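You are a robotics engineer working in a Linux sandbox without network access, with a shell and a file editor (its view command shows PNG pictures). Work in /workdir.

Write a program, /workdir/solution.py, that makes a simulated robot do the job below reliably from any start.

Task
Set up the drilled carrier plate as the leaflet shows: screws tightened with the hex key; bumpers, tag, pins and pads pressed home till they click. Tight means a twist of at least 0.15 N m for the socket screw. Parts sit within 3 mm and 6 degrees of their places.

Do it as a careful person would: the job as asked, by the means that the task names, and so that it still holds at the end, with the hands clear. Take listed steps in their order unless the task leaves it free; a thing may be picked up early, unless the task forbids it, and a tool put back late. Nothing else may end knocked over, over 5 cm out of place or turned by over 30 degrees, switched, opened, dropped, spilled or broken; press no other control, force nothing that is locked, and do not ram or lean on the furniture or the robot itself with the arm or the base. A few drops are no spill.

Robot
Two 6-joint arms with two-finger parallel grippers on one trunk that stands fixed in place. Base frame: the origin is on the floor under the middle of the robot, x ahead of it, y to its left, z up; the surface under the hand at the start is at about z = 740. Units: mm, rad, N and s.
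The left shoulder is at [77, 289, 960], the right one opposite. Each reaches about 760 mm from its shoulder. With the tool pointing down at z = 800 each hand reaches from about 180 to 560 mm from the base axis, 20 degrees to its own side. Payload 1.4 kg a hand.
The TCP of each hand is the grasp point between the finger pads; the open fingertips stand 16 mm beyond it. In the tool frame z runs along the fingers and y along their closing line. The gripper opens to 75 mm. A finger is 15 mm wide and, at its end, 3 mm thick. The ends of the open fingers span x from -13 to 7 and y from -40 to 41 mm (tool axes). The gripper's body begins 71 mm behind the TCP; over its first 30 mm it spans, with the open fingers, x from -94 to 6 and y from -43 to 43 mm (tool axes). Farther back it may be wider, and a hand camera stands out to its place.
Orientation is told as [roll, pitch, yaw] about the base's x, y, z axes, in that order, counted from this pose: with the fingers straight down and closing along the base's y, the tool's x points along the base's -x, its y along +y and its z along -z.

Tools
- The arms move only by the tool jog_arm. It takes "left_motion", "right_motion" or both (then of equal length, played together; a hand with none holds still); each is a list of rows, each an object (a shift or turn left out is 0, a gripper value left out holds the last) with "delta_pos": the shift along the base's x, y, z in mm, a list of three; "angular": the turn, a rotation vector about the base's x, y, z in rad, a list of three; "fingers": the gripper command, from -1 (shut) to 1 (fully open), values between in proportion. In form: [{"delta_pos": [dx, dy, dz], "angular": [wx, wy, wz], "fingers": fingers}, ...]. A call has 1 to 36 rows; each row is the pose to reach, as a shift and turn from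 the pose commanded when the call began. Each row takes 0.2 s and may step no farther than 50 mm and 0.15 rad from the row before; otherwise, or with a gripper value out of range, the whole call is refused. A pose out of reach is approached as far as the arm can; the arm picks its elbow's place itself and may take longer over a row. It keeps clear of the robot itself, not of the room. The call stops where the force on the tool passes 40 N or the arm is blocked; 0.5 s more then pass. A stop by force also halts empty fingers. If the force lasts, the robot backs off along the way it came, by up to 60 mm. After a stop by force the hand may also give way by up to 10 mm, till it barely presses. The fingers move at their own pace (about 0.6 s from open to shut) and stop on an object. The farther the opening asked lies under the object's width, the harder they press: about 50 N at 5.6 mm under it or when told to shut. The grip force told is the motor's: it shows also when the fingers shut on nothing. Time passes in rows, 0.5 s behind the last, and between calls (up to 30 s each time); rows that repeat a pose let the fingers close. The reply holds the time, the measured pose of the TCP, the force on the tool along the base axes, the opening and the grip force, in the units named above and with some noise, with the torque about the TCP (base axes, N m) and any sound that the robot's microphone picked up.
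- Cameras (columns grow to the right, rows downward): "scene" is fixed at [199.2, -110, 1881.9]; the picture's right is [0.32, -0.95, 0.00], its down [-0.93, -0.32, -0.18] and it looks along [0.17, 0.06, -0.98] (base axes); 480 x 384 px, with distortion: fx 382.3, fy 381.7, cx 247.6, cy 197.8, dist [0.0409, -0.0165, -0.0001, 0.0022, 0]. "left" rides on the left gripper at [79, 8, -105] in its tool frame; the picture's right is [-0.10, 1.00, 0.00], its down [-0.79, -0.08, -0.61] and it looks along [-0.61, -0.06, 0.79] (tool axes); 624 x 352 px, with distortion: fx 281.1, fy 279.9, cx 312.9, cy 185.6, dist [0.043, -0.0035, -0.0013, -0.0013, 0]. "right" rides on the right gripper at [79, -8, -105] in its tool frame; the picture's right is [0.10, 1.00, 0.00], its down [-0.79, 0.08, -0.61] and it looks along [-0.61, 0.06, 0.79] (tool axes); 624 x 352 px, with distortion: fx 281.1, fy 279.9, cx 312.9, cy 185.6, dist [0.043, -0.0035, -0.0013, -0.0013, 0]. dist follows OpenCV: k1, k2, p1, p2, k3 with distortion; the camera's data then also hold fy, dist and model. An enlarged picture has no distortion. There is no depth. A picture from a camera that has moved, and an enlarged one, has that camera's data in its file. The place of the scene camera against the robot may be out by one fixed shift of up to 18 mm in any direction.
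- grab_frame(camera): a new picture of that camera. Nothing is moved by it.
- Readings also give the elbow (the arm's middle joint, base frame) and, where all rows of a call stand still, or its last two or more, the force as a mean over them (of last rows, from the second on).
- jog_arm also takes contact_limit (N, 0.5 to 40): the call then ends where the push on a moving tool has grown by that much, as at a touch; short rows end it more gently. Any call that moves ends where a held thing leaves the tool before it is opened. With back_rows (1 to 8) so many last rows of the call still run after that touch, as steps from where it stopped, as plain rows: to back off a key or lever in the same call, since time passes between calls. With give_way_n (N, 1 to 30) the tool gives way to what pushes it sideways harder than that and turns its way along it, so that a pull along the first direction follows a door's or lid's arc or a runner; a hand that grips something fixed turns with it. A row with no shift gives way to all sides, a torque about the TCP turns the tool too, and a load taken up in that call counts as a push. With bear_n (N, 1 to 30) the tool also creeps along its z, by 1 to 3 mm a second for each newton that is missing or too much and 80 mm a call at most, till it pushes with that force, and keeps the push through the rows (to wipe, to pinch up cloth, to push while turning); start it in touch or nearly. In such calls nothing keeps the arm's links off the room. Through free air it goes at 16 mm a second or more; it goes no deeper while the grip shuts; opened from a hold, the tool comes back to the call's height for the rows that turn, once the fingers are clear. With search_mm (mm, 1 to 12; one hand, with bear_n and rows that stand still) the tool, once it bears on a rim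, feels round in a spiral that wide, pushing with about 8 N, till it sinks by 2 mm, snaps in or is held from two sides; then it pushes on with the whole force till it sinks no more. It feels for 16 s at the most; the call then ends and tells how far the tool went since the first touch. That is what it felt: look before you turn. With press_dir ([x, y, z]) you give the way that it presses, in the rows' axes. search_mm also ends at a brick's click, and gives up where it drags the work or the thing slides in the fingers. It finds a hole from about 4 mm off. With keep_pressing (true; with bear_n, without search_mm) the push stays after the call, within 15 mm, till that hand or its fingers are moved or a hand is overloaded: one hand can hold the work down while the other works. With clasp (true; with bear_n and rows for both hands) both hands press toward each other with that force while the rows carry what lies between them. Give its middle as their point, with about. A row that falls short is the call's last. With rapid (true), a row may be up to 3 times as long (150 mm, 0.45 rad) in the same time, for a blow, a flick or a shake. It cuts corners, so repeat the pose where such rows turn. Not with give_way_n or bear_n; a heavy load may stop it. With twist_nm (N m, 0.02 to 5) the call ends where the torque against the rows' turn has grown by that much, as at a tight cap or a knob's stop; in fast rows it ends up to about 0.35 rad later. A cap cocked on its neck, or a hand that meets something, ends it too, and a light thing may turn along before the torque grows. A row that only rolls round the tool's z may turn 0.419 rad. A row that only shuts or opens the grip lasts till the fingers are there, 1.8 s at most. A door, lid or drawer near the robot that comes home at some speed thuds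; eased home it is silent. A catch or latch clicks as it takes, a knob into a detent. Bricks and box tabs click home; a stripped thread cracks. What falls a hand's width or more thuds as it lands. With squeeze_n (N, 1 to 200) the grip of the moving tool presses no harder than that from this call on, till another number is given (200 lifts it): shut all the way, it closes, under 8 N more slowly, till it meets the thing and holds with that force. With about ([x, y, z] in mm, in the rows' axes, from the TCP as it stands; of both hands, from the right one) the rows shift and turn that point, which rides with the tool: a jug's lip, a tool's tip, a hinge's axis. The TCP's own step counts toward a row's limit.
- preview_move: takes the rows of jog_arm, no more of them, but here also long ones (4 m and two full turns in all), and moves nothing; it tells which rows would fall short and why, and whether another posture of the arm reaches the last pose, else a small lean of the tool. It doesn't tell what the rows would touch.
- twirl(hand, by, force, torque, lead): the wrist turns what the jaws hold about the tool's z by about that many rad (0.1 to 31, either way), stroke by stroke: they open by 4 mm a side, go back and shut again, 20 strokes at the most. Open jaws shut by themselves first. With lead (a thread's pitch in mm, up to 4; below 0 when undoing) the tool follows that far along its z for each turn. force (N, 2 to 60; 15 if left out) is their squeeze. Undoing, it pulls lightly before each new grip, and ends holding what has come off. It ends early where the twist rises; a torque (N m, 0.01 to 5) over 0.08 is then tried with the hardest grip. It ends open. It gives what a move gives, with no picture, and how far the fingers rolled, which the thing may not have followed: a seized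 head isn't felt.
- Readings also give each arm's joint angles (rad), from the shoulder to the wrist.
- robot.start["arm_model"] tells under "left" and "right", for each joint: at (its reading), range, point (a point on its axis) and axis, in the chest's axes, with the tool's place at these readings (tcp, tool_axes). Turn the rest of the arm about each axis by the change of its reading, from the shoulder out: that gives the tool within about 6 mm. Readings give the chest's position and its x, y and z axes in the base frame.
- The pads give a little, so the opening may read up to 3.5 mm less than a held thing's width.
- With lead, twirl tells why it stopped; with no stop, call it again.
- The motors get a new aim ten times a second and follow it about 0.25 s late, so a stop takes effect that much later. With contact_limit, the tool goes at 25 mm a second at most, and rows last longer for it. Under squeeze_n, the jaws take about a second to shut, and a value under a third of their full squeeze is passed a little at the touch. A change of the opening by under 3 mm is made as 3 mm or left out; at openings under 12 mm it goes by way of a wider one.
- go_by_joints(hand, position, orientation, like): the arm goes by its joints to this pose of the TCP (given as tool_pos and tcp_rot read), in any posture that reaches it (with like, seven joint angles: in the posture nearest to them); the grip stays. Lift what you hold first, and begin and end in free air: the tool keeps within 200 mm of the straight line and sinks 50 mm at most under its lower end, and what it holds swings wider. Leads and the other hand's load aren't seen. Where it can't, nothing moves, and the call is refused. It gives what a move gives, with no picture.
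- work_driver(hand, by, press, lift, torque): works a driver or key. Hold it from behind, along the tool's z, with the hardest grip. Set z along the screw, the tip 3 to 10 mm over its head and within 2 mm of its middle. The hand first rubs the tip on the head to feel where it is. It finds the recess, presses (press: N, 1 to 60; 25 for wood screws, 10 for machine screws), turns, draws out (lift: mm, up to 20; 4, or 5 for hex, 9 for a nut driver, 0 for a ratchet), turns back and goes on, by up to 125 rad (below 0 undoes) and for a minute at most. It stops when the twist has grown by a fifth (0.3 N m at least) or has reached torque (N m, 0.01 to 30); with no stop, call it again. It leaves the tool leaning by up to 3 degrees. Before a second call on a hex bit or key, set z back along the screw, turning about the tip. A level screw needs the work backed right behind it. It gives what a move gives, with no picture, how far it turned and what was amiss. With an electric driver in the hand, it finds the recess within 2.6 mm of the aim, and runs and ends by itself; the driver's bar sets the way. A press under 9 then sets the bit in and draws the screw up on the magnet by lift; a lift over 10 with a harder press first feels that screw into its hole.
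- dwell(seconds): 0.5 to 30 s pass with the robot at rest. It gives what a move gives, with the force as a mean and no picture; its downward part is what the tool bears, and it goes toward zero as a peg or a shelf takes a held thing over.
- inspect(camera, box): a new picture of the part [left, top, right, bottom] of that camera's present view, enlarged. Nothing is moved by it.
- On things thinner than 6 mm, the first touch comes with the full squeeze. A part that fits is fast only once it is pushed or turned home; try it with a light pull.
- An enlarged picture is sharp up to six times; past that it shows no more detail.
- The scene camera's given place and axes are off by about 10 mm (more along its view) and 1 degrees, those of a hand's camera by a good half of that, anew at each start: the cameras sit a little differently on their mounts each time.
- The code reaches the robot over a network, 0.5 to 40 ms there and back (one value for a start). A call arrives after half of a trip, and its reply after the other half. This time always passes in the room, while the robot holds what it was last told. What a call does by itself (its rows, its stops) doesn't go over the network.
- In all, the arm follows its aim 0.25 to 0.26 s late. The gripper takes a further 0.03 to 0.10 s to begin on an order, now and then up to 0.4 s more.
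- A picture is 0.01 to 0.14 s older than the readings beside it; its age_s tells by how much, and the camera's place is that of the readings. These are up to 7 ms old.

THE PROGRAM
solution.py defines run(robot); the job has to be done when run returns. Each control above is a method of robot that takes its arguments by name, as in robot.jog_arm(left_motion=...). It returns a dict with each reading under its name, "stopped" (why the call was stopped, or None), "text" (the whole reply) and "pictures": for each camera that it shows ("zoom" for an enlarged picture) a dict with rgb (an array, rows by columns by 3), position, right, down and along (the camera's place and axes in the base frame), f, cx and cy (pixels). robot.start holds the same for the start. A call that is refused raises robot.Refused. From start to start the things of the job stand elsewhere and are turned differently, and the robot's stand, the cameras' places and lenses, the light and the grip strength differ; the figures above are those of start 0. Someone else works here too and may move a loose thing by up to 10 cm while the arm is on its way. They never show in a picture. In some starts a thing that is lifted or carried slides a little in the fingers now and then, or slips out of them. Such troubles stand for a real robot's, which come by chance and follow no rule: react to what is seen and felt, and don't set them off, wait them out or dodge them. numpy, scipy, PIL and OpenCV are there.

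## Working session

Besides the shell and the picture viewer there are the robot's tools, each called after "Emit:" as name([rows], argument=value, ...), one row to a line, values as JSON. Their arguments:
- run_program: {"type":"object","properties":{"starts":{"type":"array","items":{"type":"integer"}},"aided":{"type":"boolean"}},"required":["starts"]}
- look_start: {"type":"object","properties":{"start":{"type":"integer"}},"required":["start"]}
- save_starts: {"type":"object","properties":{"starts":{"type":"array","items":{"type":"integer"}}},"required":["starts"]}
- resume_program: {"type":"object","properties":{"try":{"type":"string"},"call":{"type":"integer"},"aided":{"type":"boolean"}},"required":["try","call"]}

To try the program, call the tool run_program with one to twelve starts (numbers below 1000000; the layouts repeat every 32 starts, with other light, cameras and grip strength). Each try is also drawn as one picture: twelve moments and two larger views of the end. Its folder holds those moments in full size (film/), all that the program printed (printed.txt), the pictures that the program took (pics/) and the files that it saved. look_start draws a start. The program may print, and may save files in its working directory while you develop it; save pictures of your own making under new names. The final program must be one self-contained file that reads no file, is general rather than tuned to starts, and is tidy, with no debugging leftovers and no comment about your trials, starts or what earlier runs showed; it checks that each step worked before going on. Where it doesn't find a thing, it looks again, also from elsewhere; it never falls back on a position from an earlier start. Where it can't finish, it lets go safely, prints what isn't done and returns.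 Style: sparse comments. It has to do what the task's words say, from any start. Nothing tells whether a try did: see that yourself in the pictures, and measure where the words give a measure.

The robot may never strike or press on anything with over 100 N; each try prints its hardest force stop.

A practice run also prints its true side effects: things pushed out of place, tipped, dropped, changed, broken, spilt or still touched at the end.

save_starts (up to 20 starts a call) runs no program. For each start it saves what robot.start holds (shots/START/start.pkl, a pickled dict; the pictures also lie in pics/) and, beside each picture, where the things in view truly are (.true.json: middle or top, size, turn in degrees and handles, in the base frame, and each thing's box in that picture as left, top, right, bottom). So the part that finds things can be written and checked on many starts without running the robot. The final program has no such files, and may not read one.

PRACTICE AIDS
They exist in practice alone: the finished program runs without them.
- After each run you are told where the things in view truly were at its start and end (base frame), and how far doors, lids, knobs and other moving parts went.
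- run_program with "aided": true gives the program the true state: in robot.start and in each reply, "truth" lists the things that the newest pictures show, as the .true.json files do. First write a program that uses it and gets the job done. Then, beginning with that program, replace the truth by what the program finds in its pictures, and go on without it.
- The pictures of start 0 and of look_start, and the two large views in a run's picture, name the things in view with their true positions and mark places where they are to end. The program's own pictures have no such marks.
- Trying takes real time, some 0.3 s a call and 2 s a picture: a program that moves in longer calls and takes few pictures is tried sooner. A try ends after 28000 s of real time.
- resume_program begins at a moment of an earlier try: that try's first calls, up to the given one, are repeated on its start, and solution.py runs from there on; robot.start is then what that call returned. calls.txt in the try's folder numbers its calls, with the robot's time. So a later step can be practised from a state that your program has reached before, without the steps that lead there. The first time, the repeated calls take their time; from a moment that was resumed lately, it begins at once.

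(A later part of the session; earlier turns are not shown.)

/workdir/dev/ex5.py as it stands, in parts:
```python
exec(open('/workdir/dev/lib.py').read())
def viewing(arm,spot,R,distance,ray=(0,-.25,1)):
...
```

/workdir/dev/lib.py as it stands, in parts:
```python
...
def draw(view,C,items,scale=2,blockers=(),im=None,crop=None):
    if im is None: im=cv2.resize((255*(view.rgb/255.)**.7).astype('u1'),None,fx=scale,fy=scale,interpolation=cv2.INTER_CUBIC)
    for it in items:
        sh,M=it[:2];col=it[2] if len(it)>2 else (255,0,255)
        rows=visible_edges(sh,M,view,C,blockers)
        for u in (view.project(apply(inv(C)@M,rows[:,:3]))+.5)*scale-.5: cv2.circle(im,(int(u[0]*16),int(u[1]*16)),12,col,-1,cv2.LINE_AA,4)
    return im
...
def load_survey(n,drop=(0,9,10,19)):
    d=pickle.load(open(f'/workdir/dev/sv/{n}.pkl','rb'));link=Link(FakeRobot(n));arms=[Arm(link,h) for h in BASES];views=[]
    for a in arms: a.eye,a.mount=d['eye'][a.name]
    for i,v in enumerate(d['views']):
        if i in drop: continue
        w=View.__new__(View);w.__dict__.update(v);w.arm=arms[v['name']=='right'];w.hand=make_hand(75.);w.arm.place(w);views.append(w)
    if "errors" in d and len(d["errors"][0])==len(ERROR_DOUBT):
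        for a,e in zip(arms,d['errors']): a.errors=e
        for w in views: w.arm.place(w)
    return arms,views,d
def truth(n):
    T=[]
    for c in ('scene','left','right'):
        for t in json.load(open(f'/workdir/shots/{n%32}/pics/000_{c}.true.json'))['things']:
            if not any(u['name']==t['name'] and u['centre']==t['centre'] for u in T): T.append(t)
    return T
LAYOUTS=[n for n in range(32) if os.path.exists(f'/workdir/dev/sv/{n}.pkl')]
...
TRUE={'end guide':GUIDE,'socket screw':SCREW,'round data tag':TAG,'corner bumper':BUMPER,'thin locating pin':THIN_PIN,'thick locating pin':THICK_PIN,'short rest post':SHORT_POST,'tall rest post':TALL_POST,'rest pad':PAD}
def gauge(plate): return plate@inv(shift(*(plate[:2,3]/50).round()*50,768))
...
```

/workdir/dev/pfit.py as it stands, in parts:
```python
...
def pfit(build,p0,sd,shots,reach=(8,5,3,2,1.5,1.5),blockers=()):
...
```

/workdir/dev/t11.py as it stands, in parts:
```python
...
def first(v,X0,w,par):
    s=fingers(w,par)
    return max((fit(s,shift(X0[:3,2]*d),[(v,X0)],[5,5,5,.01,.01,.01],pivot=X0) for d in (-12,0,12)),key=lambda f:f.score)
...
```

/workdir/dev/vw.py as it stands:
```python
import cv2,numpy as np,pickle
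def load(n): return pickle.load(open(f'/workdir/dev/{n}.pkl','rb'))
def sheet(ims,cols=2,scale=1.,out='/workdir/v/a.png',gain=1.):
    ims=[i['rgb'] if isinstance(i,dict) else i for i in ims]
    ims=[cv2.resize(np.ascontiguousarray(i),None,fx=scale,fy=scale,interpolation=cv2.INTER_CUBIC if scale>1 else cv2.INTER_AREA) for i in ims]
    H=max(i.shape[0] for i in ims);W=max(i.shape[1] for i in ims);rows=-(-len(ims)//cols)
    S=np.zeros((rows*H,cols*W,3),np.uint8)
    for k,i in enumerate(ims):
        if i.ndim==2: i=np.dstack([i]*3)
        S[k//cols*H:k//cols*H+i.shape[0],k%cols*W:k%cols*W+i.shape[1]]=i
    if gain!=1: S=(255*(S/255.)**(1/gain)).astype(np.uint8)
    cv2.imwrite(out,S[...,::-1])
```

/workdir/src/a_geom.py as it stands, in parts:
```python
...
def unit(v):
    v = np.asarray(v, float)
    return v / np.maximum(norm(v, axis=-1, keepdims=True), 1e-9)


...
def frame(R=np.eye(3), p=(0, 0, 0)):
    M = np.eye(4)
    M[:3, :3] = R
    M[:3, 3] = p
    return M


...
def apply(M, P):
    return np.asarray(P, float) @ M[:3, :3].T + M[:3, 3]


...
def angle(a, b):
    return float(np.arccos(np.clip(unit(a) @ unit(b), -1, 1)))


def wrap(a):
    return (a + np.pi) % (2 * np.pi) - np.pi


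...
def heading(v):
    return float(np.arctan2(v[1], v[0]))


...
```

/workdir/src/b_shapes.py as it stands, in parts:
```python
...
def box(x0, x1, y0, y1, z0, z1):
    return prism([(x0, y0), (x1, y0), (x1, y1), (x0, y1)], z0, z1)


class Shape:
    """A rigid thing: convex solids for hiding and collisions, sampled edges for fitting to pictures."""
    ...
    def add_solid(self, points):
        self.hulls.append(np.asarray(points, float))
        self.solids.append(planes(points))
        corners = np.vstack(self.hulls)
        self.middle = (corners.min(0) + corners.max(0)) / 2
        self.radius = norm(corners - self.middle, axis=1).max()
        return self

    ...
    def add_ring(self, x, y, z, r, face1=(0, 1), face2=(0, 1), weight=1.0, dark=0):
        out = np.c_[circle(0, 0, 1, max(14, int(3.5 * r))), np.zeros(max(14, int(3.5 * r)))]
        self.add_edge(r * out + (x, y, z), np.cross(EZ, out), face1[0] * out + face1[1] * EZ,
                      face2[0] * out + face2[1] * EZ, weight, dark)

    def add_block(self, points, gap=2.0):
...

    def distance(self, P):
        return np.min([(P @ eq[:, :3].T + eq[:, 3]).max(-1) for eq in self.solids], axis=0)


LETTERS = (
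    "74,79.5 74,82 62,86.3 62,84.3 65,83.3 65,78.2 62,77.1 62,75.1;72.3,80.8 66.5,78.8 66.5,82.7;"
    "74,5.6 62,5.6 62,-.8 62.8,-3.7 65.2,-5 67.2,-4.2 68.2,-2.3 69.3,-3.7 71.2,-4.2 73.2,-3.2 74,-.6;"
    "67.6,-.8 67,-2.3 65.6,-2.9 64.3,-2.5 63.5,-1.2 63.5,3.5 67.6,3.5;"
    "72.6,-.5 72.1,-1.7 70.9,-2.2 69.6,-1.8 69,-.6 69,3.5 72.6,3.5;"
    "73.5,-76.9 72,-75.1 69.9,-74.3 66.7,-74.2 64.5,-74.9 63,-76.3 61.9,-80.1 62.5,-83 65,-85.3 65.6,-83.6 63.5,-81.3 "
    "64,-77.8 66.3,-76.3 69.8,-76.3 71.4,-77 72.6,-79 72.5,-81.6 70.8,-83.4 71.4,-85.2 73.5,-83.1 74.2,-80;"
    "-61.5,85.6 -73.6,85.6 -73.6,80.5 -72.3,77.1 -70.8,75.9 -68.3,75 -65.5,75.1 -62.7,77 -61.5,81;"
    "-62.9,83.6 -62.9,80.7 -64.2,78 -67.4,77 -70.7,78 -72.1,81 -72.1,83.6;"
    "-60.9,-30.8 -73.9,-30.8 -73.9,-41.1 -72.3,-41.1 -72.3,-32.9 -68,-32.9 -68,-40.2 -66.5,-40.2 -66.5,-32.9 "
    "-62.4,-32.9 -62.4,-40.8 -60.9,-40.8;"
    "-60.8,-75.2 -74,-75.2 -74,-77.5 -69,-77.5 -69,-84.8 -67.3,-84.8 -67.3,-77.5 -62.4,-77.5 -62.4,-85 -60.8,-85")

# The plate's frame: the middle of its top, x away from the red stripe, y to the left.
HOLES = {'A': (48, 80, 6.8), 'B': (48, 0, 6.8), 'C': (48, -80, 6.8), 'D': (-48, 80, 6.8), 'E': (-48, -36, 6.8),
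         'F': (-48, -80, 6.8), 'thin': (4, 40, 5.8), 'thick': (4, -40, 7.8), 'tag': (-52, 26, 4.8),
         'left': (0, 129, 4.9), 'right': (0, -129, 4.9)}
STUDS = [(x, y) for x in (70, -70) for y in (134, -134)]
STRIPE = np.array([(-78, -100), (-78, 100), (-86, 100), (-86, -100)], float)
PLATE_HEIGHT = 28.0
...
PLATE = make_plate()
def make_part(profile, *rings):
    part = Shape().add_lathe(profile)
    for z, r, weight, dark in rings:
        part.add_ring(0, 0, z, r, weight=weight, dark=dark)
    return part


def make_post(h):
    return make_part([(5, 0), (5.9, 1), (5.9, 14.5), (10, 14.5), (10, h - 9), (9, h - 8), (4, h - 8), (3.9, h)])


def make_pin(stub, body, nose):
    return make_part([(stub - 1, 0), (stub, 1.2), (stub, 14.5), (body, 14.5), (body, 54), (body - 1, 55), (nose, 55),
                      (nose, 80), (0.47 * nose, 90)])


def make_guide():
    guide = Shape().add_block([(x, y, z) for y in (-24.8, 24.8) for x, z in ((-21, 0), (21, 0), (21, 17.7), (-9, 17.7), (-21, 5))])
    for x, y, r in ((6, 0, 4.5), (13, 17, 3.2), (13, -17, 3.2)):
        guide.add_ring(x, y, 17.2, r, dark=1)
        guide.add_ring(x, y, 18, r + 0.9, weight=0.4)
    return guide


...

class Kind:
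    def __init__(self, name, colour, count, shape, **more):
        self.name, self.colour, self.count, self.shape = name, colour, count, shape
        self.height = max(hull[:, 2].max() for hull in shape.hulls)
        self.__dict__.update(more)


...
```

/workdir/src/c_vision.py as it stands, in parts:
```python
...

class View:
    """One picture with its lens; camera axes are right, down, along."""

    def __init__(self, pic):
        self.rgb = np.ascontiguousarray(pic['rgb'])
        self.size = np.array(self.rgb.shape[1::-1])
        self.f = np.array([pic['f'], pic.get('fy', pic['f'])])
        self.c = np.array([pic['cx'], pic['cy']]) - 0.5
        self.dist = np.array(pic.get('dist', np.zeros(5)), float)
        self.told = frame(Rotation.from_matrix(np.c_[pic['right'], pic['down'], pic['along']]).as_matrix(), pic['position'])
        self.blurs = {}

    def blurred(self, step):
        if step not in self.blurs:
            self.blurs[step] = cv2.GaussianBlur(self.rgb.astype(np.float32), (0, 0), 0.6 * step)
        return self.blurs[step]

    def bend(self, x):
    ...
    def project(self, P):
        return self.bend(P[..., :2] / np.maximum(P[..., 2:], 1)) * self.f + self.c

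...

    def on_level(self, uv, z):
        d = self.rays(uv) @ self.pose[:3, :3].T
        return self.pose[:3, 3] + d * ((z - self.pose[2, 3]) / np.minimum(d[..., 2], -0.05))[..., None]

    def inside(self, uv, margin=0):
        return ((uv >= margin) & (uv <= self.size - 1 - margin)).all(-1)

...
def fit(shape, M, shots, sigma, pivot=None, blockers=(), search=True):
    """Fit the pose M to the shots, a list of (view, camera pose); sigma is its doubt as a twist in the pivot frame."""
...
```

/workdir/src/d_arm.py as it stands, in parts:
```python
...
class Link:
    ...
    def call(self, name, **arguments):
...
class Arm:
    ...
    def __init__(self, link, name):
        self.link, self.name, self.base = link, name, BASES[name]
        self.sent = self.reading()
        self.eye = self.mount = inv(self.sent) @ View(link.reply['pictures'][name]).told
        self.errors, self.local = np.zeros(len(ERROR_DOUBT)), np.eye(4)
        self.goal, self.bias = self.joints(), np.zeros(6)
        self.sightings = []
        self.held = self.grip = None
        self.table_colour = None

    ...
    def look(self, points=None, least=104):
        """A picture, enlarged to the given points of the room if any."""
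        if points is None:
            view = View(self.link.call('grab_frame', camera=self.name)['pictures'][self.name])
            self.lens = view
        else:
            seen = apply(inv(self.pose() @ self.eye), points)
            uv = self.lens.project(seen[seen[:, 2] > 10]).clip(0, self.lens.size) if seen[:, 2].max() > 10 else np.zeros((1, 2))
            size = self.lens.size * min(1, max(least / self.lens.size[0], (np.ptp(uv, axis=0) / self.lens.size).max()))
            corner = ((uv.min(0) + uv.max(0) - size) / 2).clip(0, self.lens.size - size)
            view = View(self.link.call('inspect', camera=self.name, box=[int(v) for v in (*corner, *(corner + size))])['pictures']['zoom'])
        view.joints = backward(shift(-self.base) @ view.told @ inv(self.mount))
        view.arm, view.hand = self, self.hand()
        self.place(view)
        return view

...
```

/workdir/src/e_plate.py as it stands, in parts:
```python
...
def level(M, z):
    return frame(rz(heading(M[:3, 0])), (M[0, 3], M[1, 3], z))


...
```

View /workdir/v/a.png

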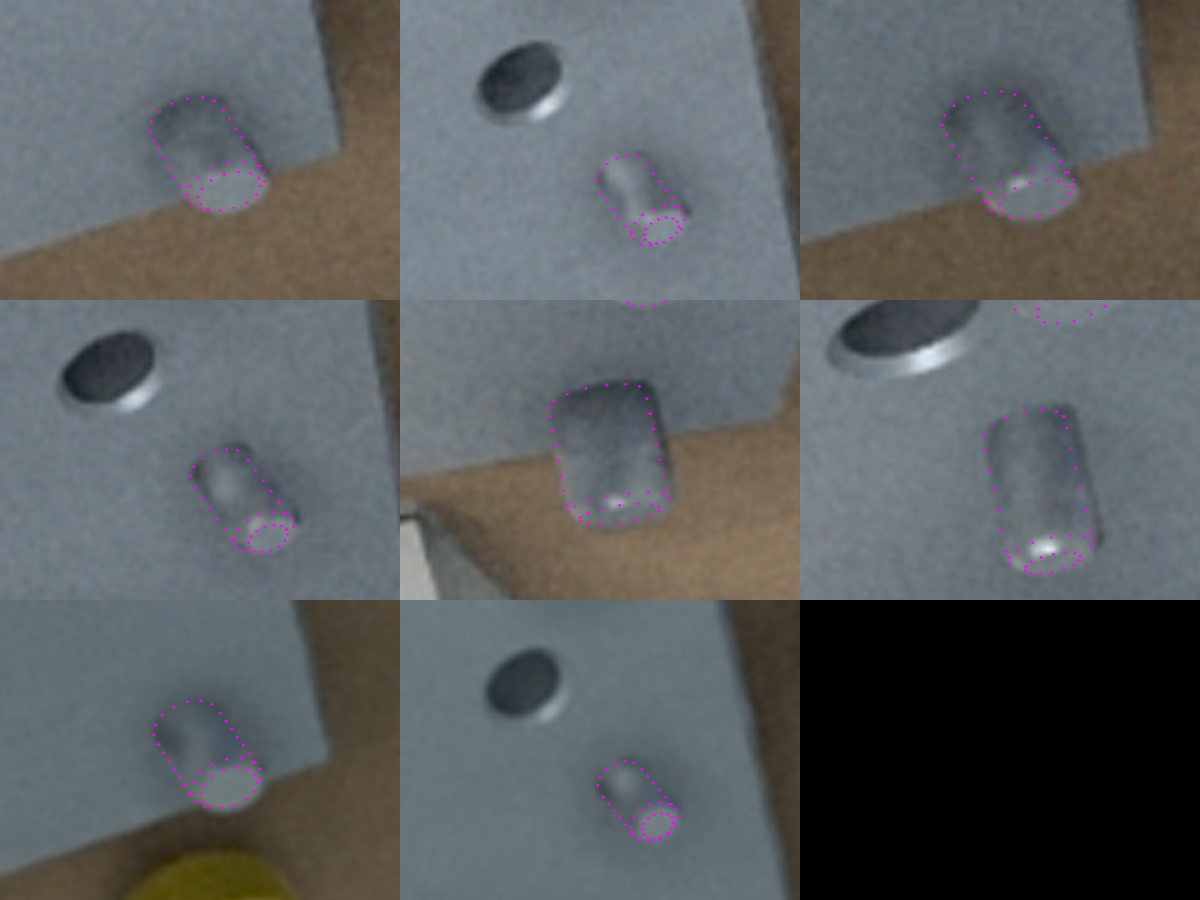

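```bash
cd /workdir
python3 - <<'E'
s=open('src/b_shapes.py').read()
s=s.replace('''    def distance(self, P):
        return np.min([(P @ eq[:, :3].T + eq[:, 3]).max(-1) for eq in self.solids], axis=0)
''','''    def distance(self, P):
        return np.min([(P @ eq[:, :3].T + eq[:, 3]).max(-1) for eq in self.solids], axis=0)

    @functools.cached_property
    def skin(self):
        """Patches of the surface: their middles, and their normals scaled by their areas."""
        rng, found = np.random.default_rng(0), []
        hulls = [ConvexHull(points) for points in self.hulls]
        total = sum(hull.area for hull in hulls)
        for hull in hulls:
            for corners, plane in zip(hull.points[hull.simplices], hull.equations):
                area = norm(np.cross(corners[1] - corners[0], corners[2] - corners[0])) / 2
                n = int(12000 * area / total) + 1
                found.append(np.c_[rng.dirichlet((1, 1, 1), n) @ corners, np.tile(plane[:3] * area / n, (n, 1))])
        found = np.vstack(found)
        found = found[self.distance(found[:, :3] + 1.2 * unit(found[:, 3:])) > 0]
        cells = np.c_[np.floor(found[:, :3] / np.sqrt(total / 110)), np.round(1.2 * unit(found[:, 3:]))]
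        patch = np.unique(cells, axis=0, return_inverse=True)[1].ravel()
        size = norm(found[:, 3:], axis=1)
        sums = np.stack([np.bincount(patch, column) for column in (*found[:, :3].T * size, *found[:, 3:].T, size)], 1)
        sums = np.float32(sums[sums[:, 6] > total / 1500])
        return sums[:, :3] / sums[:, 6:], sums[:, 3:6]
''')
s=s.replace("STUDS = [(x, y) for x in (70, -70) for y in (134, -134)]","STUDS = [(x, y) for x in (70.2, -70.2) for y in (134.3, -134.3)]\nDOWELS = [(x, y) for x in (17.1, -17.1) for y in (136.4, -136.4)]")
a=s.index("class Kind:")
s=s[:a]+'''def make_rack():
    rack = Shape().add_block(box(-78, 78, -80, 80, 0, 20), 4)
    for x, y, r in RACK_HOLES:
        rack.add_ring(x, y, 20, r, dark=1)
    return rack


def make_block():
    block = Shape().add_block(box(-34.5, 34.5, -44.5, 44.5, 0, 39))
    block.add_ring(0, 0, 39.5, 5, dark=1)
    return block


def make_key():
    return make_part([(3.2, 0), (3.2, KEY_LENGTH - 18)]).add_block(box(-8, 8, -34.7, 34.7, KEY_LENGTH - 18, KEY_LENGTH))


class Kind:
    """A sort of thing. Rests are the tilts in which it can lie; stub is how deep it can stand in a hole."""

    def __init__(self, name, colour, count, shape, rests=(0,), stub=0, round=True):
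        self.name, self.colour, self.count, self.shape = name, colour, count, shape
        self.rests, self.stub, self.round = np.radians(rests), stub, round
        self.corners = np.vstack(shape.hulls)
        self.height = self.corners[:, 2].max()


RACK_HOLES = [(x, y, r) for x, r in ((-52.3, 4.5), (0, 7), (52.3, 6.8)) for y in (-54.2, 0, 54.2)]
KEY_LENGTH = 98.0
LEAFLET = Kind('leaflet', 'pale', 1, Shape().add_block([(x, y, z) for y in (-212, 212) for x, z in ((-90, 0), (90, 0), (48, 258))], 8), round=False)
TRAY = Kind('tray', 'pale', 1, Shape().add_block(box(-70.7, 70.7, -120.5, 120.5, 0, 9), 5), round=False)
RACK = Kind('rack', 'blue', 1, make_rack(), round=False)
BLOCK = Kind('key block', 'black', 1, make_block(), round=False)
KEY = Kind('hex key', 'red', 1, make_key(), (0, 86), 32, round=False)
GUIDE = Kind('end guide', 'orange', 2, make_guide(), (0, 90, 180), round=False)
SCREW = Kind('screw', 'black', 2, make_part([(3.2, 0), (3.9, 0.8), (3.9, 25), (6.5, 25), (6.5, 32.2), (5.8, 33)]), (83, 180))
TAG = Kind('tag', 'brass', 1, make_part([(3, 0), (4, 1), (4, 10), (14, 10), (14, 21), (12, 23)], (23, 8, 1, 1), (23, 6, 1, -1)),
           (0, 42, 90, 180), 10)
BUMPER = Kind('bumper', 'black', 4, make_part([(14, 0), (14, 18)], (18, 6.2, 0.5, 0), (17, 5.1, 0.7, 1)), (0, 90))
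THIN_PIN = Kind('thin pin', 'steel', 1, make_pin(5, 10, 6), (0, 90), 13)
THICK_PIN = Kind('thick pin', 'steel', 1, make_pin(7, 12, 8), (0, 90), 13)
SHORT_POST = Kind('gold post', 'brass', 2, make_post(53), (0, 90), 13)
TALL_POST = Kind('black post', 'black', 2, make_post(73), (0, 90), 13)
PAD = Kind('pad', 'green', 4, make_part([(12, 0), (12, 13.5), (11, 14.5)]), (0, 90))
PARTS = (GUIDE, SCREW, TAG, BUMPER, THIN_PIN, THICK_PIN, SHORT_POST, TALL_POST, PAD)
'''
open('src/b_shapes.py','w').write(s)

s=open('src/c_vision.py').read()
s=s.replace('''        self.blurs = {}

    def blurred(self, step):
        if step not in self.blurs:
            self.blurs[step] = cv2.GaussianBlur(self.rgb.astype(np.float32), (0, 0), 0.6 * step)
        return self.blurs[step]
''','''
    @functools.lru_cache(7)
    def blurred(self, step):
        return cv2.GaussianBlur(self.rgb.astype(np.float32), (0, 0), 0.6 * step)
''')
s=s.replace('''class View:''','''def ramp(x, zero, one):
    return np.clip((x - zero) / (one - zero), 0, 1)


# Colours by log red/green, log blue/green and log green, each counted from those of the bench's wood.
COLOURS = {
    'wood': lambda u, v, light: ramp(np.hypot(u, v), 0.22, 0.12),
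    'green': lambda u, v, light: ramp(-u - 1.5 * np.maximum(v, 0), 0.3, 0.6),
    'blue': lambda u, v, light: ramp(v, 0.5, 0.62) * ramp(u, -0.5, -0.62),
    'red': lambda u, v, light: ramp(u, 0.55, 0.8),
    'orange': lambda u, v, light: ramp(u, 0.14, 0.25) * ramp(v, -0.08, -0.22),
    'brass': lambda u, v, light: ramp(v, -0.18, -0.36) * ramp(abs(u + 0.05), 0.37, 0.27),
    'black': lambda u, v, light: ramp(light, -0.45, -0.75) * ramp(v - u - light / 4, 0.3, 0.5) * ramp(u, -0.7, -0.55),
    'steel': lambda u, v, light: ramp(v - u, 0.15, 0.4) * ramp(abs(light + 0.25), 0.72, 0.5) * ramp(u, -0.75, -0.62) * ramp(v, 0, 0.1),
    'pale': lambda u, v, light: ramp(v - u, 0.2, 0.4) * ramp(light, -0.7, -0.4) * ramp(u, -0.6, -0.45),
}


def tones(rgb, wood):
    r, g, b = np.moveaxis(np.log(rgb + 3) - wood, -1, 0)
    return r - g, b - g, g


def find_wood(views):
    """The log colour of the bench in one camera's pictures."""
    logs = np.log(np.vstack([view.blurred(1)[::5, ::5].reshape(-1, 3) for view in views]) + 3)
    wood = np.array([0.15, 0, -0.27])
    for _ in range(2):
        off = logs - wood
        wood = np.median(logs[norm(off - off[:, 1:2], axis=1) < 0.13], axis=0)
    return np.float32(wood)


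class View:''')
s=s.replace('''    def inside(self''','''    def outline(self, shape, M, margin=0):
        """Which pixels the shape covers."""
        mask = np.zeros(self.size[::-1], np.uint8)
        for hull in shape.hulls:
            P = apply(inv(self.pose) @ M, hull)
            near, far = P[P[:, 2] <= 12], P[P[:, 2] > 12]
            if len(far):
                cuts = near[:, None] + (far - near[:, None]) * ((12 - near[:, None, 2:]) / (far[:, 2:] - near[:, None, 2:]))
                uv = self.project(np.vstack([far, cuts.reshape(-1, 3)])).clip(-2e4, 2e4)
                cv2.fillConvexPoly(mask, cv2.convexHull(np.int32(uv * 4)), 1, shift=2)
        grow = int(min(40, margin * self.f[0] / max(norm(apply(M, shape.middle) - self.pose[:3, 3]), 60) + 0.5))
        return cv2.dilate(mask, np.ones((2 * grow + 1,) * 2, np.uint8)) > 0

    def inside(self''')
open('src/c_vision.py','w').write(s)
s=open('src/d_arm.py').read()
s=s.replace("self.table_colour = None","self.wood = None")
open('src/d_arm.py','w').write(s)
E
cat > src/f_world.py <<'E'

# ---------------------------------------------------------------- finding the things

class Thing:
    def __init__(self, kind, pose):
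        self.kind, self.pose, self.shape = kind, pose, kind.shape
        self.home = False

    def middle(self):
        return apply(self.pose, self.shape.middle)


def placed(kind, x):
    """Rotations and origins for rows of x: the middle's place, the yaw and the tilt."""
    R = Rotation.from_euler('ZY', x[:, 3:]).as_matrix()
    return R, x[:, :3] - R @ kind.shape.middle


class Evidence:
    """For one colour, how much each pixel of the views speaks for (+) or against (-) a thing of that colour."""

    def __init__(self, world, views, colour, known):
        self.views, self.maps = views, []
        for view in views:
            seen = tones(view.blurred(1), view.arm.wood)
            own = COLOURS[colour](*seen)
            others = ('black', 'green', 'orange', 'brass', 'red') if colour != 'wood' else ()
            taken = np.max([own, *(COLOURS[name](*seen) for name in others)], axis=0)
            votes = np.int8(100 * (own + taken - 1)) | 1
            votes[world.blind(view, colour, known)] = 0
            self.maps.append(votes)

    def read(self, i, P):
        view = self.views[i]
        seen = (P - np.float32(view.pose[:3, 3])) @ np.float32(view.pose[:3, :3])
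        uv = view.project(seen) + 0.5
        u, v = np.int32(uv.clip(0, view.size - 1)).T
        return self.maps[i][v, u].T * ((seen[..., 2] > 20) & view.inside(uv)) / np.float32(100)

    def mean(self, P):
        votes = np.array([self.read(i, P) for i in range(len(self.views))])
        return votes.sum(0) / ((votes != 0).sum(0) + 0.5)

    def rate(self, kind, x, chosen):
        """The area of outline that speaks for each guess, and the area that can be judged at all."""
        R, origin = placed(kind, x)
        middles, normals = kind.shape.skin
        P = np.float32(middles @ R.transpose(0, 2, 1) + origin[:, None])
        gain, area = np.zeros((2, len(x)))
        for i in chosen:
            ray = self.views[i].pose[:3, 3] - x[:, :3]
            facing = np.maximum((unit(ray)[:, None] @ R)[:, 0] @ normals.T, 0) * np.minimum(1, 350 / norm(ray, axis=1))[:, None] ** 2
            votes = self.read(i, P)
            gain, area = gain + (facing * votes).sum(1), area + (facing * (votes != 0)).sum(1)
        return gain, area

    def near(self, point, most=9):
        around = point + box(-12, 12, -12, 12, 0, 20)
        worth = [np.mean(self.read(i, around) != 0) / norm(view.pose[:3, 3] - point) for i, view in enumerate(self.views)]
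        return [i for i in np.argsort(worth)[::-1][:most] if worth[i] > 0]

    def search(self, kind, x, spread, chosen, rounds=6, count=50):
        rng, spread = np.random.default_rng(0), np.array(spread, float)
        for _ in range(rounds):
            tries = x + spread * rng.standard_normal((count, 5))
            tries[0] = x
            gain, area = self.rate(kind, tries, chosen)
            order = np.argsort(-gain)
            x = tries[order[0]]
            off = tries[order[:7]] - x
            off[:, 3] = wrap(off[:, 3])
            spread = np.minimum(spread, 0.7 * np.sqrt(np.mean(off ** 2, axis=0)) + 0.25 * spread)
        return gain[order[0]], area[order[0]], x

    def explain(self, thing):
        for view, votes in zip(self.views, self.maps):
            votes[view.outline(thing.shape, thing.pose, 2) & (votes > 0)] = 0


class World:
    """What is known to stand on the bench."""

    def __init__(self, plate, views):
        self.plate, self.things, self.bench = plate, [], None
        grid = np.mgrid[100:1100:10, -900:900:10, TABLE:TABLE + 1].transpose(1, 2, 3, 0)[:, :, 0]
        wood = np.uint8(Evidence(self, views, 'wood', []).mean(grid) > 0.2)
        _, labels, stats, _ = cv2.connectedComponentsWithStats(cv2.morphologyEx(wood, cv2.MORPH_OPEN, np.ones((3, 3), np.uint8)))
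        top = apply(inv(plate), grid[np.isin(labels, 1 + np.flatnonzero(stats[1:, 4] > 300))])
        low, high = np.percentile(top, (0.2, 99.8), axis=0)
        self.bench = Thing(Kind('bench', 'wood', 1, Shape().add_solid(box(low[0] - 5, high[0] + 5, low[1] - 5, high[1] + 5, -1, 0))),
                           level(plate, TABLE))
        for kind in (LEAFLET, TRAY, RACK, BLOCK):
            self.things += self.find_fixture(views, kind, top[::7] @ plate[:3, :3].T + plate[:3, 3])

    def all(self, *kinds):
        return [thing for thing in self.things if thing.kind in kinds]

    def floor(self, P):
        z = np.full(P.shape[:-1], TABLE)
        for shape, pose, top in [(PLATE, self.plate, PLATE_TOP)] + [(thing.shape, thing.pose, TABLE + thing.kind.height - (thing.kind is TRAY))
                                                                    for thing in self.all(TRAY, RACK, BLOCK)]:
            z[shape.distance(apply(inv(pose), P * (1, 1, 0) + (0, 0, top - 3))) < 0] = top
        return z

    def blind(self, view, colour, known):
        """The pixels that say nothing about a loose thing of this colour."""
        mask = view.outline(view.hand, view.tool, 1.5)
        if self.bench and colour != 'red':
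            mask |= ~view.outline(self.bench.shape, self.bench.pose)
        if colour in ('steel', 'pale', 'red', 'wood'):
            mask |= view.outline(PLATE, self.plate, 4)
        for thing in known:
            if thing.kind in (LEAFLET, KEY) or thing.kind.colour == colour:
                mask |= view.outline(thing.shape, thing.pose, 6 if thing.kind is LEAFLET else 2.5)
        return mask

    def find_fixture(self, views, kind, spots):
        evidence = Evidence(self, views, kind.colour, self.things)
        z = TABLE + kind.height / 2
        spots = spots[np.argsort(-evidence.mean(spots * (1, 1, 0) + (0, 0, min(z, TABLE + 30))))[:len(spots) // 5]]
        x = np.c_[spots[:, :2], np.tile((z, heading(self.plate[:3, 0]), 0), (len(spots), 1))]
        x = x[np.argmax(evidence.rate(kind, x, range(0, len(views), 2))[0])]
        gain, area, x = evidence.search(kind, x, (15, 15, 0, 0.25, 0), range(len(views)), 8)
        if gain < 0.35 * area or area < 2000:
            return []
        R, origin = placed(kind, x[None])
        return [Thing(kind, frame(R[0], origin[0]))]

    def guesses(self, evidence, kind, seed):
        """The best way for such a thing to rest near the seed: gain, judged area, place, views."""
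        chosen, options = evidence.near(seed), []
        floors = np.unique(self.floor(seed + box(-9, 9, -9, 9, 0, 0)))
        for tilt in kind.rests:
            lift = -((kind.corners - kind.shape.middle) @ ry(tilt)[2]).min()
            for z in [*floors, *(floors[floors > TABLE + 15] - kind.stub if tilt == 0 and kind.stub else [])]:
                turn = 0 if kind.round and np.sin(tilt) < 0.01 else 2
                reach = 6 + 0.3 * kind.height * np.sin(tilt)
                found = evidence.search(kind, np.r_[seed[:2], z + lift, 0, tilt], (reach, reach, 0, turn, 0), chosen, 4, 30 + 50 * turn)
                if found[0] > 0.05 * found[1]:
                    options += [evidence.search(kind, found[2] + (0, 0, 0, flip, 0), (2.5, 2.5, 0, 0.1 * turn, 0), chosen, 4, 30)
                                for flip in (0, np.pi)[:1 + turn]]
        best = max(options, key=lambda found: found[0], default=None)
        if best and kind.height > 30 and best[0] < 0.7 * best[1]:
            leaning = evidence.search(kind, np.r_[best[2][:4], 0.9], (8, 8, 6, 2, 0.5), chosen, 9, 150)
            best = leaning if leaning[0] > 1.15 * best[0] else best
        return [(*best, chosen, kind)] if best else []

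    def detect(self, views, kinds, known, around=None, reach=np.inf):
        """The things of these kinds, all of one colour, that the views show apart from the known ones; the surest first."""
        evidence = Evidence(self, views, kinds[0].colour, known)
        low, high = self.bench.kind.corners.min(0), self.bench.kind.corners.max(0)
        grid = apply(self.bench.pose, np.mgrid[low[0]:high[0]:4, low[1]:high[1]:4, 0:1].transpose(1, 2, 3, 0)[:, :, 0])
        inside = np.ones(grid.shape[:2], bool) if around is None else norm(grid[..., :2] - around[:2], axis=2) < reach
        grid[inside, 2] = self.floor(grid[inside])
        heat = np.full(inside.shape, -1, np.float32)
        heat[inside] = np.max([evidence.mean(grid[inside] + (0, 0, z)) for z in ((5, 16) if KEY not in kinds else (8, 57))], axis=0)
        heat = cv2.GaussianBlur(heat, (0, 0), 0.7)
        options = []
        for _ in range(4 * sum(kind.count for kind in kinds) + 2):
            peak = np.unravel_index(np.argmax(heat), heat.shape)
            if heat[peak] < 0:
                break
            heat[norm(grid[..., :2] - grid[peak][:2], axis=2) < 22] = -1
            options += [option for kind in kinds for option in self.guesses(evidence, kind, grid[peak])]
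        found = []
        while options:
            gain, area, x, chosen, kind = options.pop(int(np.argmax([option[0] for option in options])))
            spare = kind.count - sum(thing.kind is kind for thing in known + found)
            if spare > 0 and gain > 0.3 * area and area > 0.1 * min(len(views), 3) * norm(kind.shape.skin[1], axis=1).sum():
                R, origin = placed(kind, x[None])
                found.append(Thing(kind, frame(R[0], origin[0])))
                found[-1].fill = gain / area
                evidence.explain(found[-1])
                options = [(evidence.rate(kind, x[None], chosen)[0][0], area, x, chosen, kind) for _, area, x, chosen, kind in options]
        return found

    def find_missing(self, views, kinds=(KEY, *PARTS)):
        for colour in dict.fromkeys(kind.colour for kind in kinds):
            missing = [kind for kind in kinds if kind.colour == colour and len(self.all(kind)) < kind.count]
            if missing:
                self.things += self.detect(views, missing, self.things)
E
cat > dev/t27.py <<'E'
from lib import *
for n in [int(a) for a in sys.argv[1:]] or LAYOUTS:
    arms,views,d=load_survey(n);plate=d['plate'];t0=time.time()
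    for a in arms: a.wood=find_wood([v for v in views if v.arm is a][:8])
    W=World(plate,views);t1=time.time();W.find_missing(views);G=inv(gauge(plate));msg=[];errs=[]
    for t in truth(n):
        k=TRUE[t['name']];c=[(norm(apply(G,x.middle())-t['centre']),i,x) for i,x in enumerate(W.all(k))]
        if not c or min(c)[0]>8: msg.append(f"MISS {k.name} {t['centre']} {min(c)[0] if c else 0:.0f}");continue
        e,_,x=min(c);errs.append(e);tilt=np.degrees(angle(x.pose[:3,2],EZ))
        if abs(tilt-t['tilt'])>9: msg.append(f"tilt {k.name} {tilt:.0f}/{t['tilt']}")
        if k is GUIDE and abs(wrap(heading((G@x.pose)[:3,0])-np.radians(t['yaw'])))>.15: msg.append(f"yaw {np.degrees(heading((G@x.pose)[:3,0])):.0f}/{t['yaw']}")
    msg+=[f'count {k.name} {len(W.all(k))}' for k in (LEAFLET,TRAY,RACK,BLOCK,KEY,*PARTS) if len(W.all(k))!=k.count]
    low=min((x.fill,x.kind.name) for x in W.things if hasattr(x,'fill'))
    print(n,f'{t1-t0:.0f}+{time.time()-t1:.0f}s err {np.mean(errs):.1f}/{max(errs):.1f} low {low[0]:.2f} {low[1]}',W.bench.kind.corners[[0,4],:2].ravel().round(),msg,flush=True)
    pickle.dump([(x.kind.name,x.pose) for x in W.things],open(f'sv/things{n}.pkl','wb'))
    if len(sys.argv)==2: sheet([draw(v,v.pose,[(x.shape,x.pose) for x in W.things],1.5,[(v.hand,v.tool,1)]) for v in (views[0],views[2],views[9],views[14])],2)
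E
cd dev; export OMP_NUM_THREADS=1 OPENBLAS_NUM_THREADS=1; python3 t27.py 4
```

```text
4 9+93s err 1.5/2.6 low 0.47 tag [-212. -617.  483.  607.] ['MISS black post [297.0, 173.0, 776.0] 294', 'MISS black post [460.0, 402.0, 776.0] 139', 'MISS gold post [297.0, 282.0, 766.0] 157', 'MISS thin pin [429.0, 256.0, 792.0] 390', 'MISS thick pin [363.0, 406.0, 752.0] 721', 'MISS tag [432.0, 202.0, 762.0] 156', 'MISS bumper [453.0, -510.0, 749.0] 238', 'count leaflet 0', 'count rack 0', 'count key block 0', 'count hex key 0']
```

```bash
cd /workdir; python3 - <<'E'
s=open('src/c_vision.py').read()
a=s.index("class View:");b=s.index("    def on_level")
s=s[:a]+'''class View:
    """One picture, freed of distortion; camera axes are right, down, along."""

    def __init__(self, pic):
        self.rgb = np.ascontiguousarray(pic['rgb'])
        self.size = np.array(self.rgb.shape[1::-1])
        K = np.array([[pic['f'], 0, pic['cx'] - 0.5], [0, pic.get('fy', pic['f']), pic['cy'] - 0.5], [0, 0, 1]])
        self.lens = K, np.array(pic.get('dist', np.zeros(5)), float)
        if self.lens[1].any():
            K = cv2.getOptimalNewCameraMatrix(*self.lens, self.size, 0)[0]
            where = cv2.initUndistortRectifyMap(*self.lens, None, K, self.size, cv2.CV_32FC2)
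            self.rgb = cv2.remap(self.rgb, *where, cv2.INTER_CUBIC, borderMode=cv2.BORDER_REPLICATE)
        self.f, self.c = np.diag(K)[:2], K[:2, 2]
        self.told = frame(Rotation.from_matrix(np.c_[pic['right'], pic['down'], pic['along']]).as_matrix(), pic['position'])

    @functools.lru_cache(7)
    def blurred(self, step):
        return cv2.GaussianBlur(self.rgb.astype(np.float32), (0, 0), 0.6 * step)

    def project(self, P):
        return P[..., :2] / np.maximum(P[..., 2:], 1) * self.f + self.c

    def rays(self, uv):
        x = (np.asarray(uv, float) - self.c) / self.f
        return np.concatenate([x, np.ones_like(x[..., :1])], -1)

'''+s[b:]
s=s.replace(".clip(-2e4, 2e4)","")
open('src/c_vision.py','w').write(s)
s=open('src/d_arm.py').read()
a=s.index("            self.lens = view");b=s.index("        view.joints = backward")
s=s[:a]+'''        else:
            seen = apply(inv(self.pose() @ self.eye), points)
            seen = np.c_[(seen[:, :2] / np.maximum(seen[:, 2:], 10)).clip(-1.3, 1.3), np.ones(len(seen))]
            uv = cv2.projectPoints(seen, np.zeros(3), np.zeros(3), *self.first.lens)[0][:, 0].clip(0, self.first.size)
            size = self.first.size * min(1, max(least / self.first.size[0], (np.ptp(uv, axis=0) / self.first.size).max()))
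            corner = ((uv.min(0) + uv.max(0) - size) / 2).clip(0, self.first.size - size)
            view = View(self.link.call('inspect', camera=self.name, box=[int(v) for v in (*corner, *(corner + size))])['pictures']['zoom'])
'''+s[b:]
s=s.replace("        self.eye = self.mount = inv(self.sent) @ View(link.reply['pictures'][name]).told","        self.first = View(link.reply['pictures'][name])\n        self.eye = self.mount = inv(self.sent) @ self.first.told")
open('src/d_arm.py','w').write(s)
s=open('src/f_world.py').read()
a=s.index("            self.maps.append(votes)");b=s.index("    def mean(self, P)")
s=s[:a]+'''            self.maps.append(np.pad(votes, 1))
            K = np.array([[view.f[0], 0, view.c[0] + 1.5], [0, view.f[1], view.c[1] + 1.5], [0, 0, 1]])
            self.lenses.append(np.float32(K @ inv(view.pose)[:3]))

    def read(self, i, P):
        lens, votes = self.lenses[i], self.maps[i]
        u, v, depth = lens[:, :3] @ np.float32(P).reshape(-1, 3).T + lens[:, 3:]
        depth = np.maximum(depth, 1)
        u, v = np.int32((u / depth).clip(0, votes.shape[1] - 1)), np.int32((v / depth).clip(0, votes.shape[0] - 1))
        return votes.take(v * votes.shape[1] + u).reshape(P.shape[:-1]) * np.float32(0.01)

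'''+s[b:]
s=s.replace("self.views, self.maps = views, []","self.views, self.maps, self.lenses = views, [], []")
s=s.replace("votes[view.outline(thing.shape, thing.pose, 2) & (votes > 0)] = 0","votes[np.pad(view.outline(thing.shape, thing.pose, 2), 1) & (votes > 0)] = 0")
open('src/f_world.py','w').write(s)
s=open('dev/lib.py').read()
s=s.replace("w=View.__new__(View);w.__dict__.update(v);","T=v['told'];w=View(dict(rgb=v['rgb'],f=v['f'][0],fy=v['f'][1],cx=v['c'][0]+.5,cy=v['c'][1]+.5,dist=v['dist'],right=T[:3,0],down=T[:3,1],along=T[:3,2],position=T[:3,3]));w.joints,w.tag,w.name=v['joints'],v['tag'],v['name'];")
open('dev/lib.py','w').write(s)
E
cd dev; export OMP_NUM_THREADS=1 OPENBLAS_NUM_THREADS=1; python3 -m cProfile -s tottime t27.py 4 | head -25
```

```text
4 8+33s err 1.7/5.0 low 0.42 tag [-213. -617.  478.  607.] ['MISS gold post [297.0, 282.0, 766.0] 158', 'MISS thin pin [429.0, 256.0, 792.0] 523', 'MISS thick pin [363.0, 406.0, 752.0] 718', 'MISS tag [432.0, 202.0, 762.0] 155', 'tilt bumper 90/0', 'count rack 0']
         2574192 function calls (2557969 primitive calls) in 44.675 seconds

   Ordered by: internal time

   ncalls  tottime  percall  cumtime  percall filename:lineno(function)
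    43933    8.301    0.000   11.178    0.000 f_world.py:35(read)
     4179    6.666    0.002   20.489    0.005 f_world.py:46(rate)
      352    3.339    0.009    3.427    0.010 c_vision.py:22(tones)
     3680    2.981    0.001    4.419    0.001 c_vision.py:4(ramp)
   166256    2.926    0.000    2.926    0.000 {method 'reduce' of 'numpy.ufunc' objects}
    91666    2.276    0.000    2.276    0.000 _methods.py:98(_clip)
    43937    1.649    0.000    1.649    0.000 {method 'take' of 'numpy.ndarray' objects}
      384    1.419    0.004    3.166    0.008 c_vision.py:16(<lambda>)
      374    1.181    0.003    1.181    0.003 {GaussianBlur}
     4202    0.954    0.000    1.104    0.000 f_world.py:13(placed)
      838    0.783    0.001   21.106    0.025 f_world.py:64(search)
       11    0.745    0.068   16.126    1.466 f_world.py:22(__init__)
    85060    0.695    0.000    1.318    0.000 _linalg.py:2623(norm)
      352    0.642    0.002    0.916    0.003 c_vision.py:11(<lambda>)
     1920    0.485    0.000    1.671    0.001 c_vision.py:67(outline)
        2    0.472    0.236    0.472    0.236 {built-in method _pickle.load}
     3806    0.393    0.000    0.393    0.000 {method 'argsort' of 'numpy.ndarray' objects}
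       34    0.388    0.011    0.388    0.011 {remap}
     1920    0.360    0.000    0.360    0.000 {dilate}
```

```bash
cd /workdir/dev; export OMP_NUM_THREADS=1 OPENBLAS_NUM_THREADS=1; cat > t28.py <<'E'
from lib import *
arms,views,d=load_survey(int(sys.argv[1]))
for a in arms: a.wood=find_wood([v for v in views if v.arm is a][:8]);print(a.wood)
COL=dict(wood=(90,60,30),green=(0,255,0),blue=(0,0,255),red=(255,0,0),orange=(255,128,0),brass=(255,255,0),black=(255,0,255),steel=(0,255,255))
ims=[]
for v in (views[1],views[9]):
    t=tones(v.blurred(1),v.arm.wood);ims+=[v.rgb,sum(COLOURS[k](*t)[...,None]*np.array(c) for k,c in COL.items()).clip(0,255).astype('u1')]
t=tones(views[1].blurred(1),arms[0].wood);print([np.median(x[105:120,230:300]) for x in t])
sheet(ims,2,1.4)
E
python3 t28.py 4
```

```text
[4.61 4.45 4.16]
[4.68 4.56 4.27]
[np.float32(-0.7208258), np.float32(0.800019), np.float32(-0.031816244)]
```

View /workdir/v/a.png

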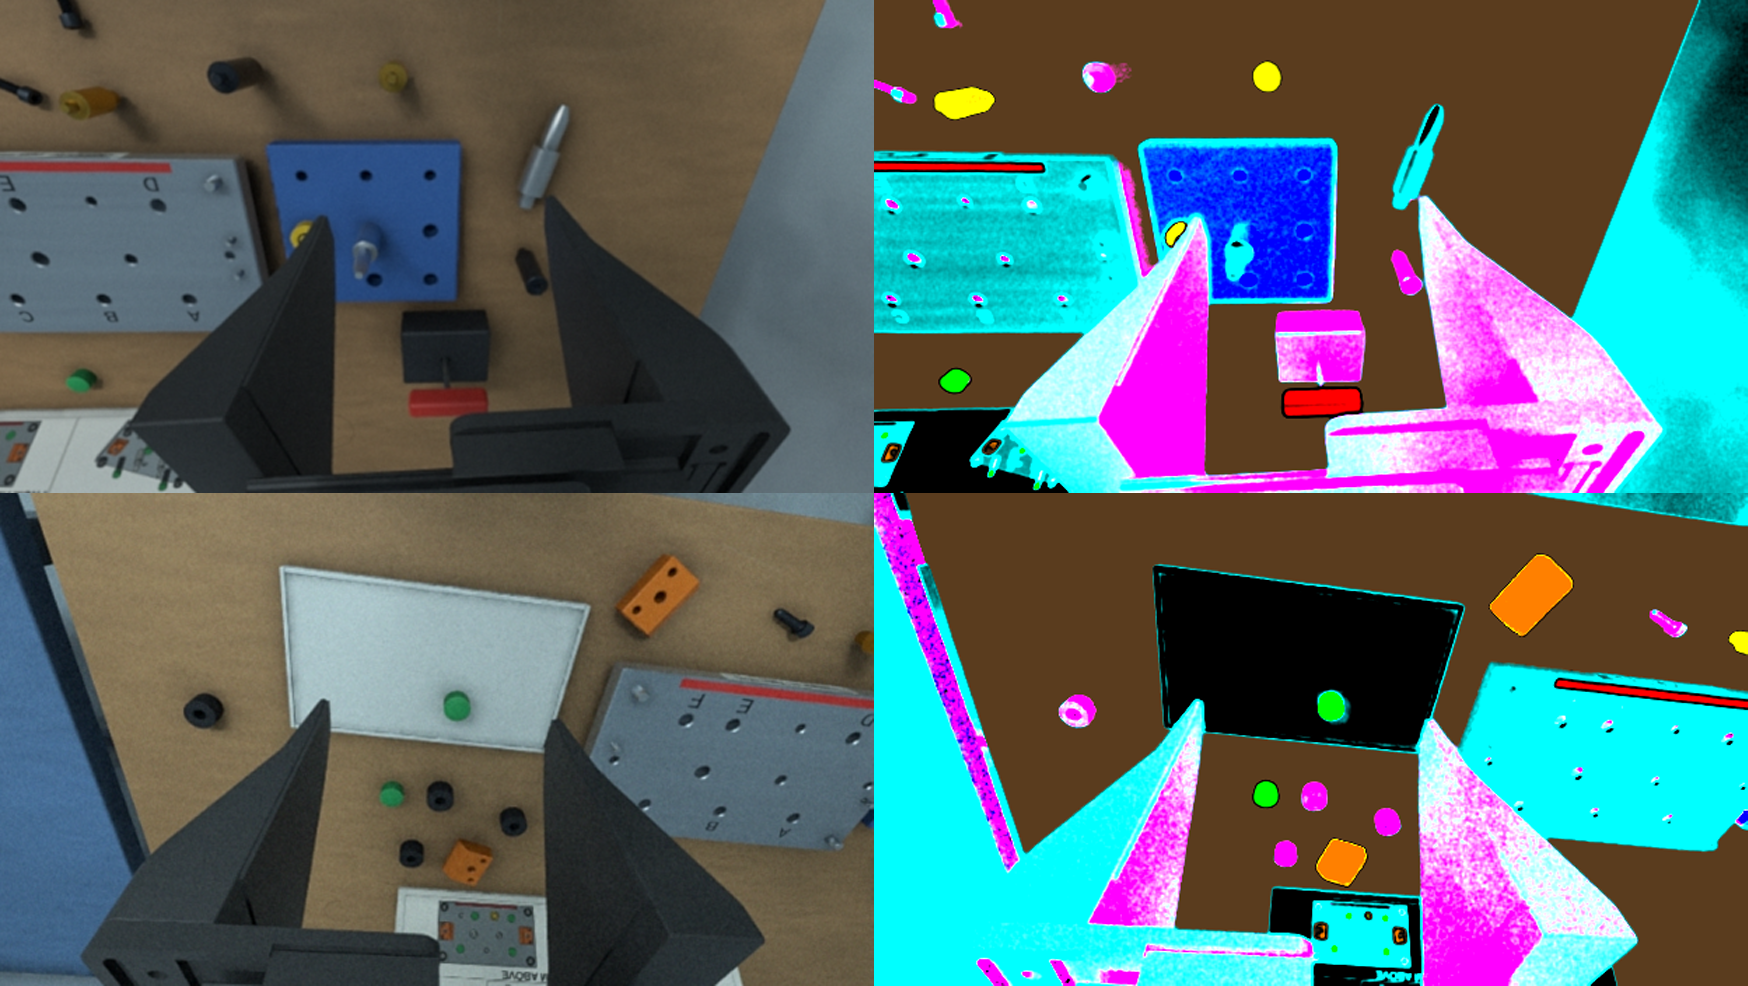

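```bash
cd /workdir; python3 - <<'E'
s=open('src/c_vision.py').read()
a=s.index("# Colours by log");b=s.index("def find_wood")
s=s[:a]+'''def make_colours():
    """How well each tone fits each colour. A tone is log red/green, log blue/green and log green, counted from the bench's."""
    u, v, light = (np.indices(TONE_COUNT).reshape(3, -1).T * TONE_STEP + TONE_LOW).T
    grey = ramp(v - u, 0.15, 0.4) * ramp(u, -0.7, -0.58) * ramp(v, 0, 0.1)
    return {'wood': ramp(np.hypot(u, v), 0.22, 0.12) * ramp(light, -1.1, -0.8),
            'green': ramp(-u - 1.5 * np.maximum(v, 0), 0.35, 0.7),
            'blue': ramp(v, 0.5, 0.62) * ramp(u, -0.5, -0.62),
            'red': ramp(u, 0.5, 0.75) * ramp(v, -0.25, -0.1),
            'orange': ramp(u, 0.16, 0.27) * ramp(v, -0.1, -0.26),
            'brass': ramp(v, -0.22, -0.42) * ramp(abs(u + 0.05), 0.37, 0.27),
            'black': ramp(light - 0.5 * (v - u), -0.7, -1.0) * ramp(abs(u + 0.15), 0.55, 0.4) * ramp(v, -0.3, -0.15),
            'steel': grey * ramp(light, -1.0, -0.75) * (1 - 0.55 * ramp(light, 0.25, 0.45)),
            'pale': grey * ramp(light, -0.7, -0.4)}


TONE_LOW, TONE_STEP, TONE_COUNT = np.float32([-1.2, -0.9, -2.0]), np.float32([0.05, 0.05, 0.085]), (44, 40, 34)
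COLOURS = make_colours()


def tones(rgb, wood):
    mix = np.float32([[1, -1, 0], [0, -1, 1], [0, 1, 0]])
    cells = cv2.transform(cv2.log(rgb + 3), np.c_[mix, -mix @ wood - TONE_LOW] / TONE_STEP[:, None]) + 0.5
    u, v, light = (np.uint16(cells[..., i].clip(0, count - 1)) for i, count in enumerate(TONE_COUNT))
    return (u * TONE_COUNT[1] + v) * TONE_COUNT[2] + light


'''+s[b:]
s=s.replace('''    def project(self, P):''','''    @functools.cached_property
    def tones(self):
        return tones(self.blurred(1), self.arm.wood)

    def project(self, P):''')
open('src/c_vision.py','w').write(s)
s=open('src/f_world.py').read()
a=s.index("        for view in views:\n            seen = tones");b=s.index("            votes[world.blind")
s=s[:a]+'''        taken = np.max([COLOURS[name] for name in (colour, 'black', 'green', 'orange', 'brass', 'red')], axis=0)
        table = np.int8(100 * (COLOURS[colour] + taken - 1)) | 1
        for view in views:
            votes = table.take(view.tones)
'''+s[b:]
open('src/f_world.py','w').write(s)
E
cd dev; export OMP_NUM_THREADS=1 OPENBLAS_NUM_THREADS=1; python3 t27.py 4;  python3 -c "
from lib import *
for n,p in pickle.load(open('sv/things4.pkl','rb'))[:5]: print(n,p[:3,3],heading(p[:3,0]))"
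```

```text
4 2+21s err 1.5/3.0 low 0.42 bumper [-213. -617.  481.  607.] ['MISS black post [297.0, 173.0, 776.0] 297', 'MISS black post [460.0, 402.0, 776.0] 129', 'MISS gold post [297.0, 282.0, 766.0] 157', 'MISS thin pin [429.0, 256.0, 792.0] 559', 'MISS thick pin [363.0, 406.0, 752.0] 534', 'MISS tag [432.0, 202.0, 762.0] 155', 'MISS bumper [453.0, -510.0, 749.0] 239', 'count leaflet 0', 'count rack 0', 'count key block 0']
tray [ 409.69 -223.49  740.  ] 0.022619112530736906
hex key [554.63 334.93 748.01] 0.05937618927129086
end guide [ 319.81 -133.58  740.  ] -2.0583749394308084
end guide [ 633.72 -232.12  740.  ] 1.3395043392525239
black post [532.11 325.66 750.  ] -0.3217505543966422
```

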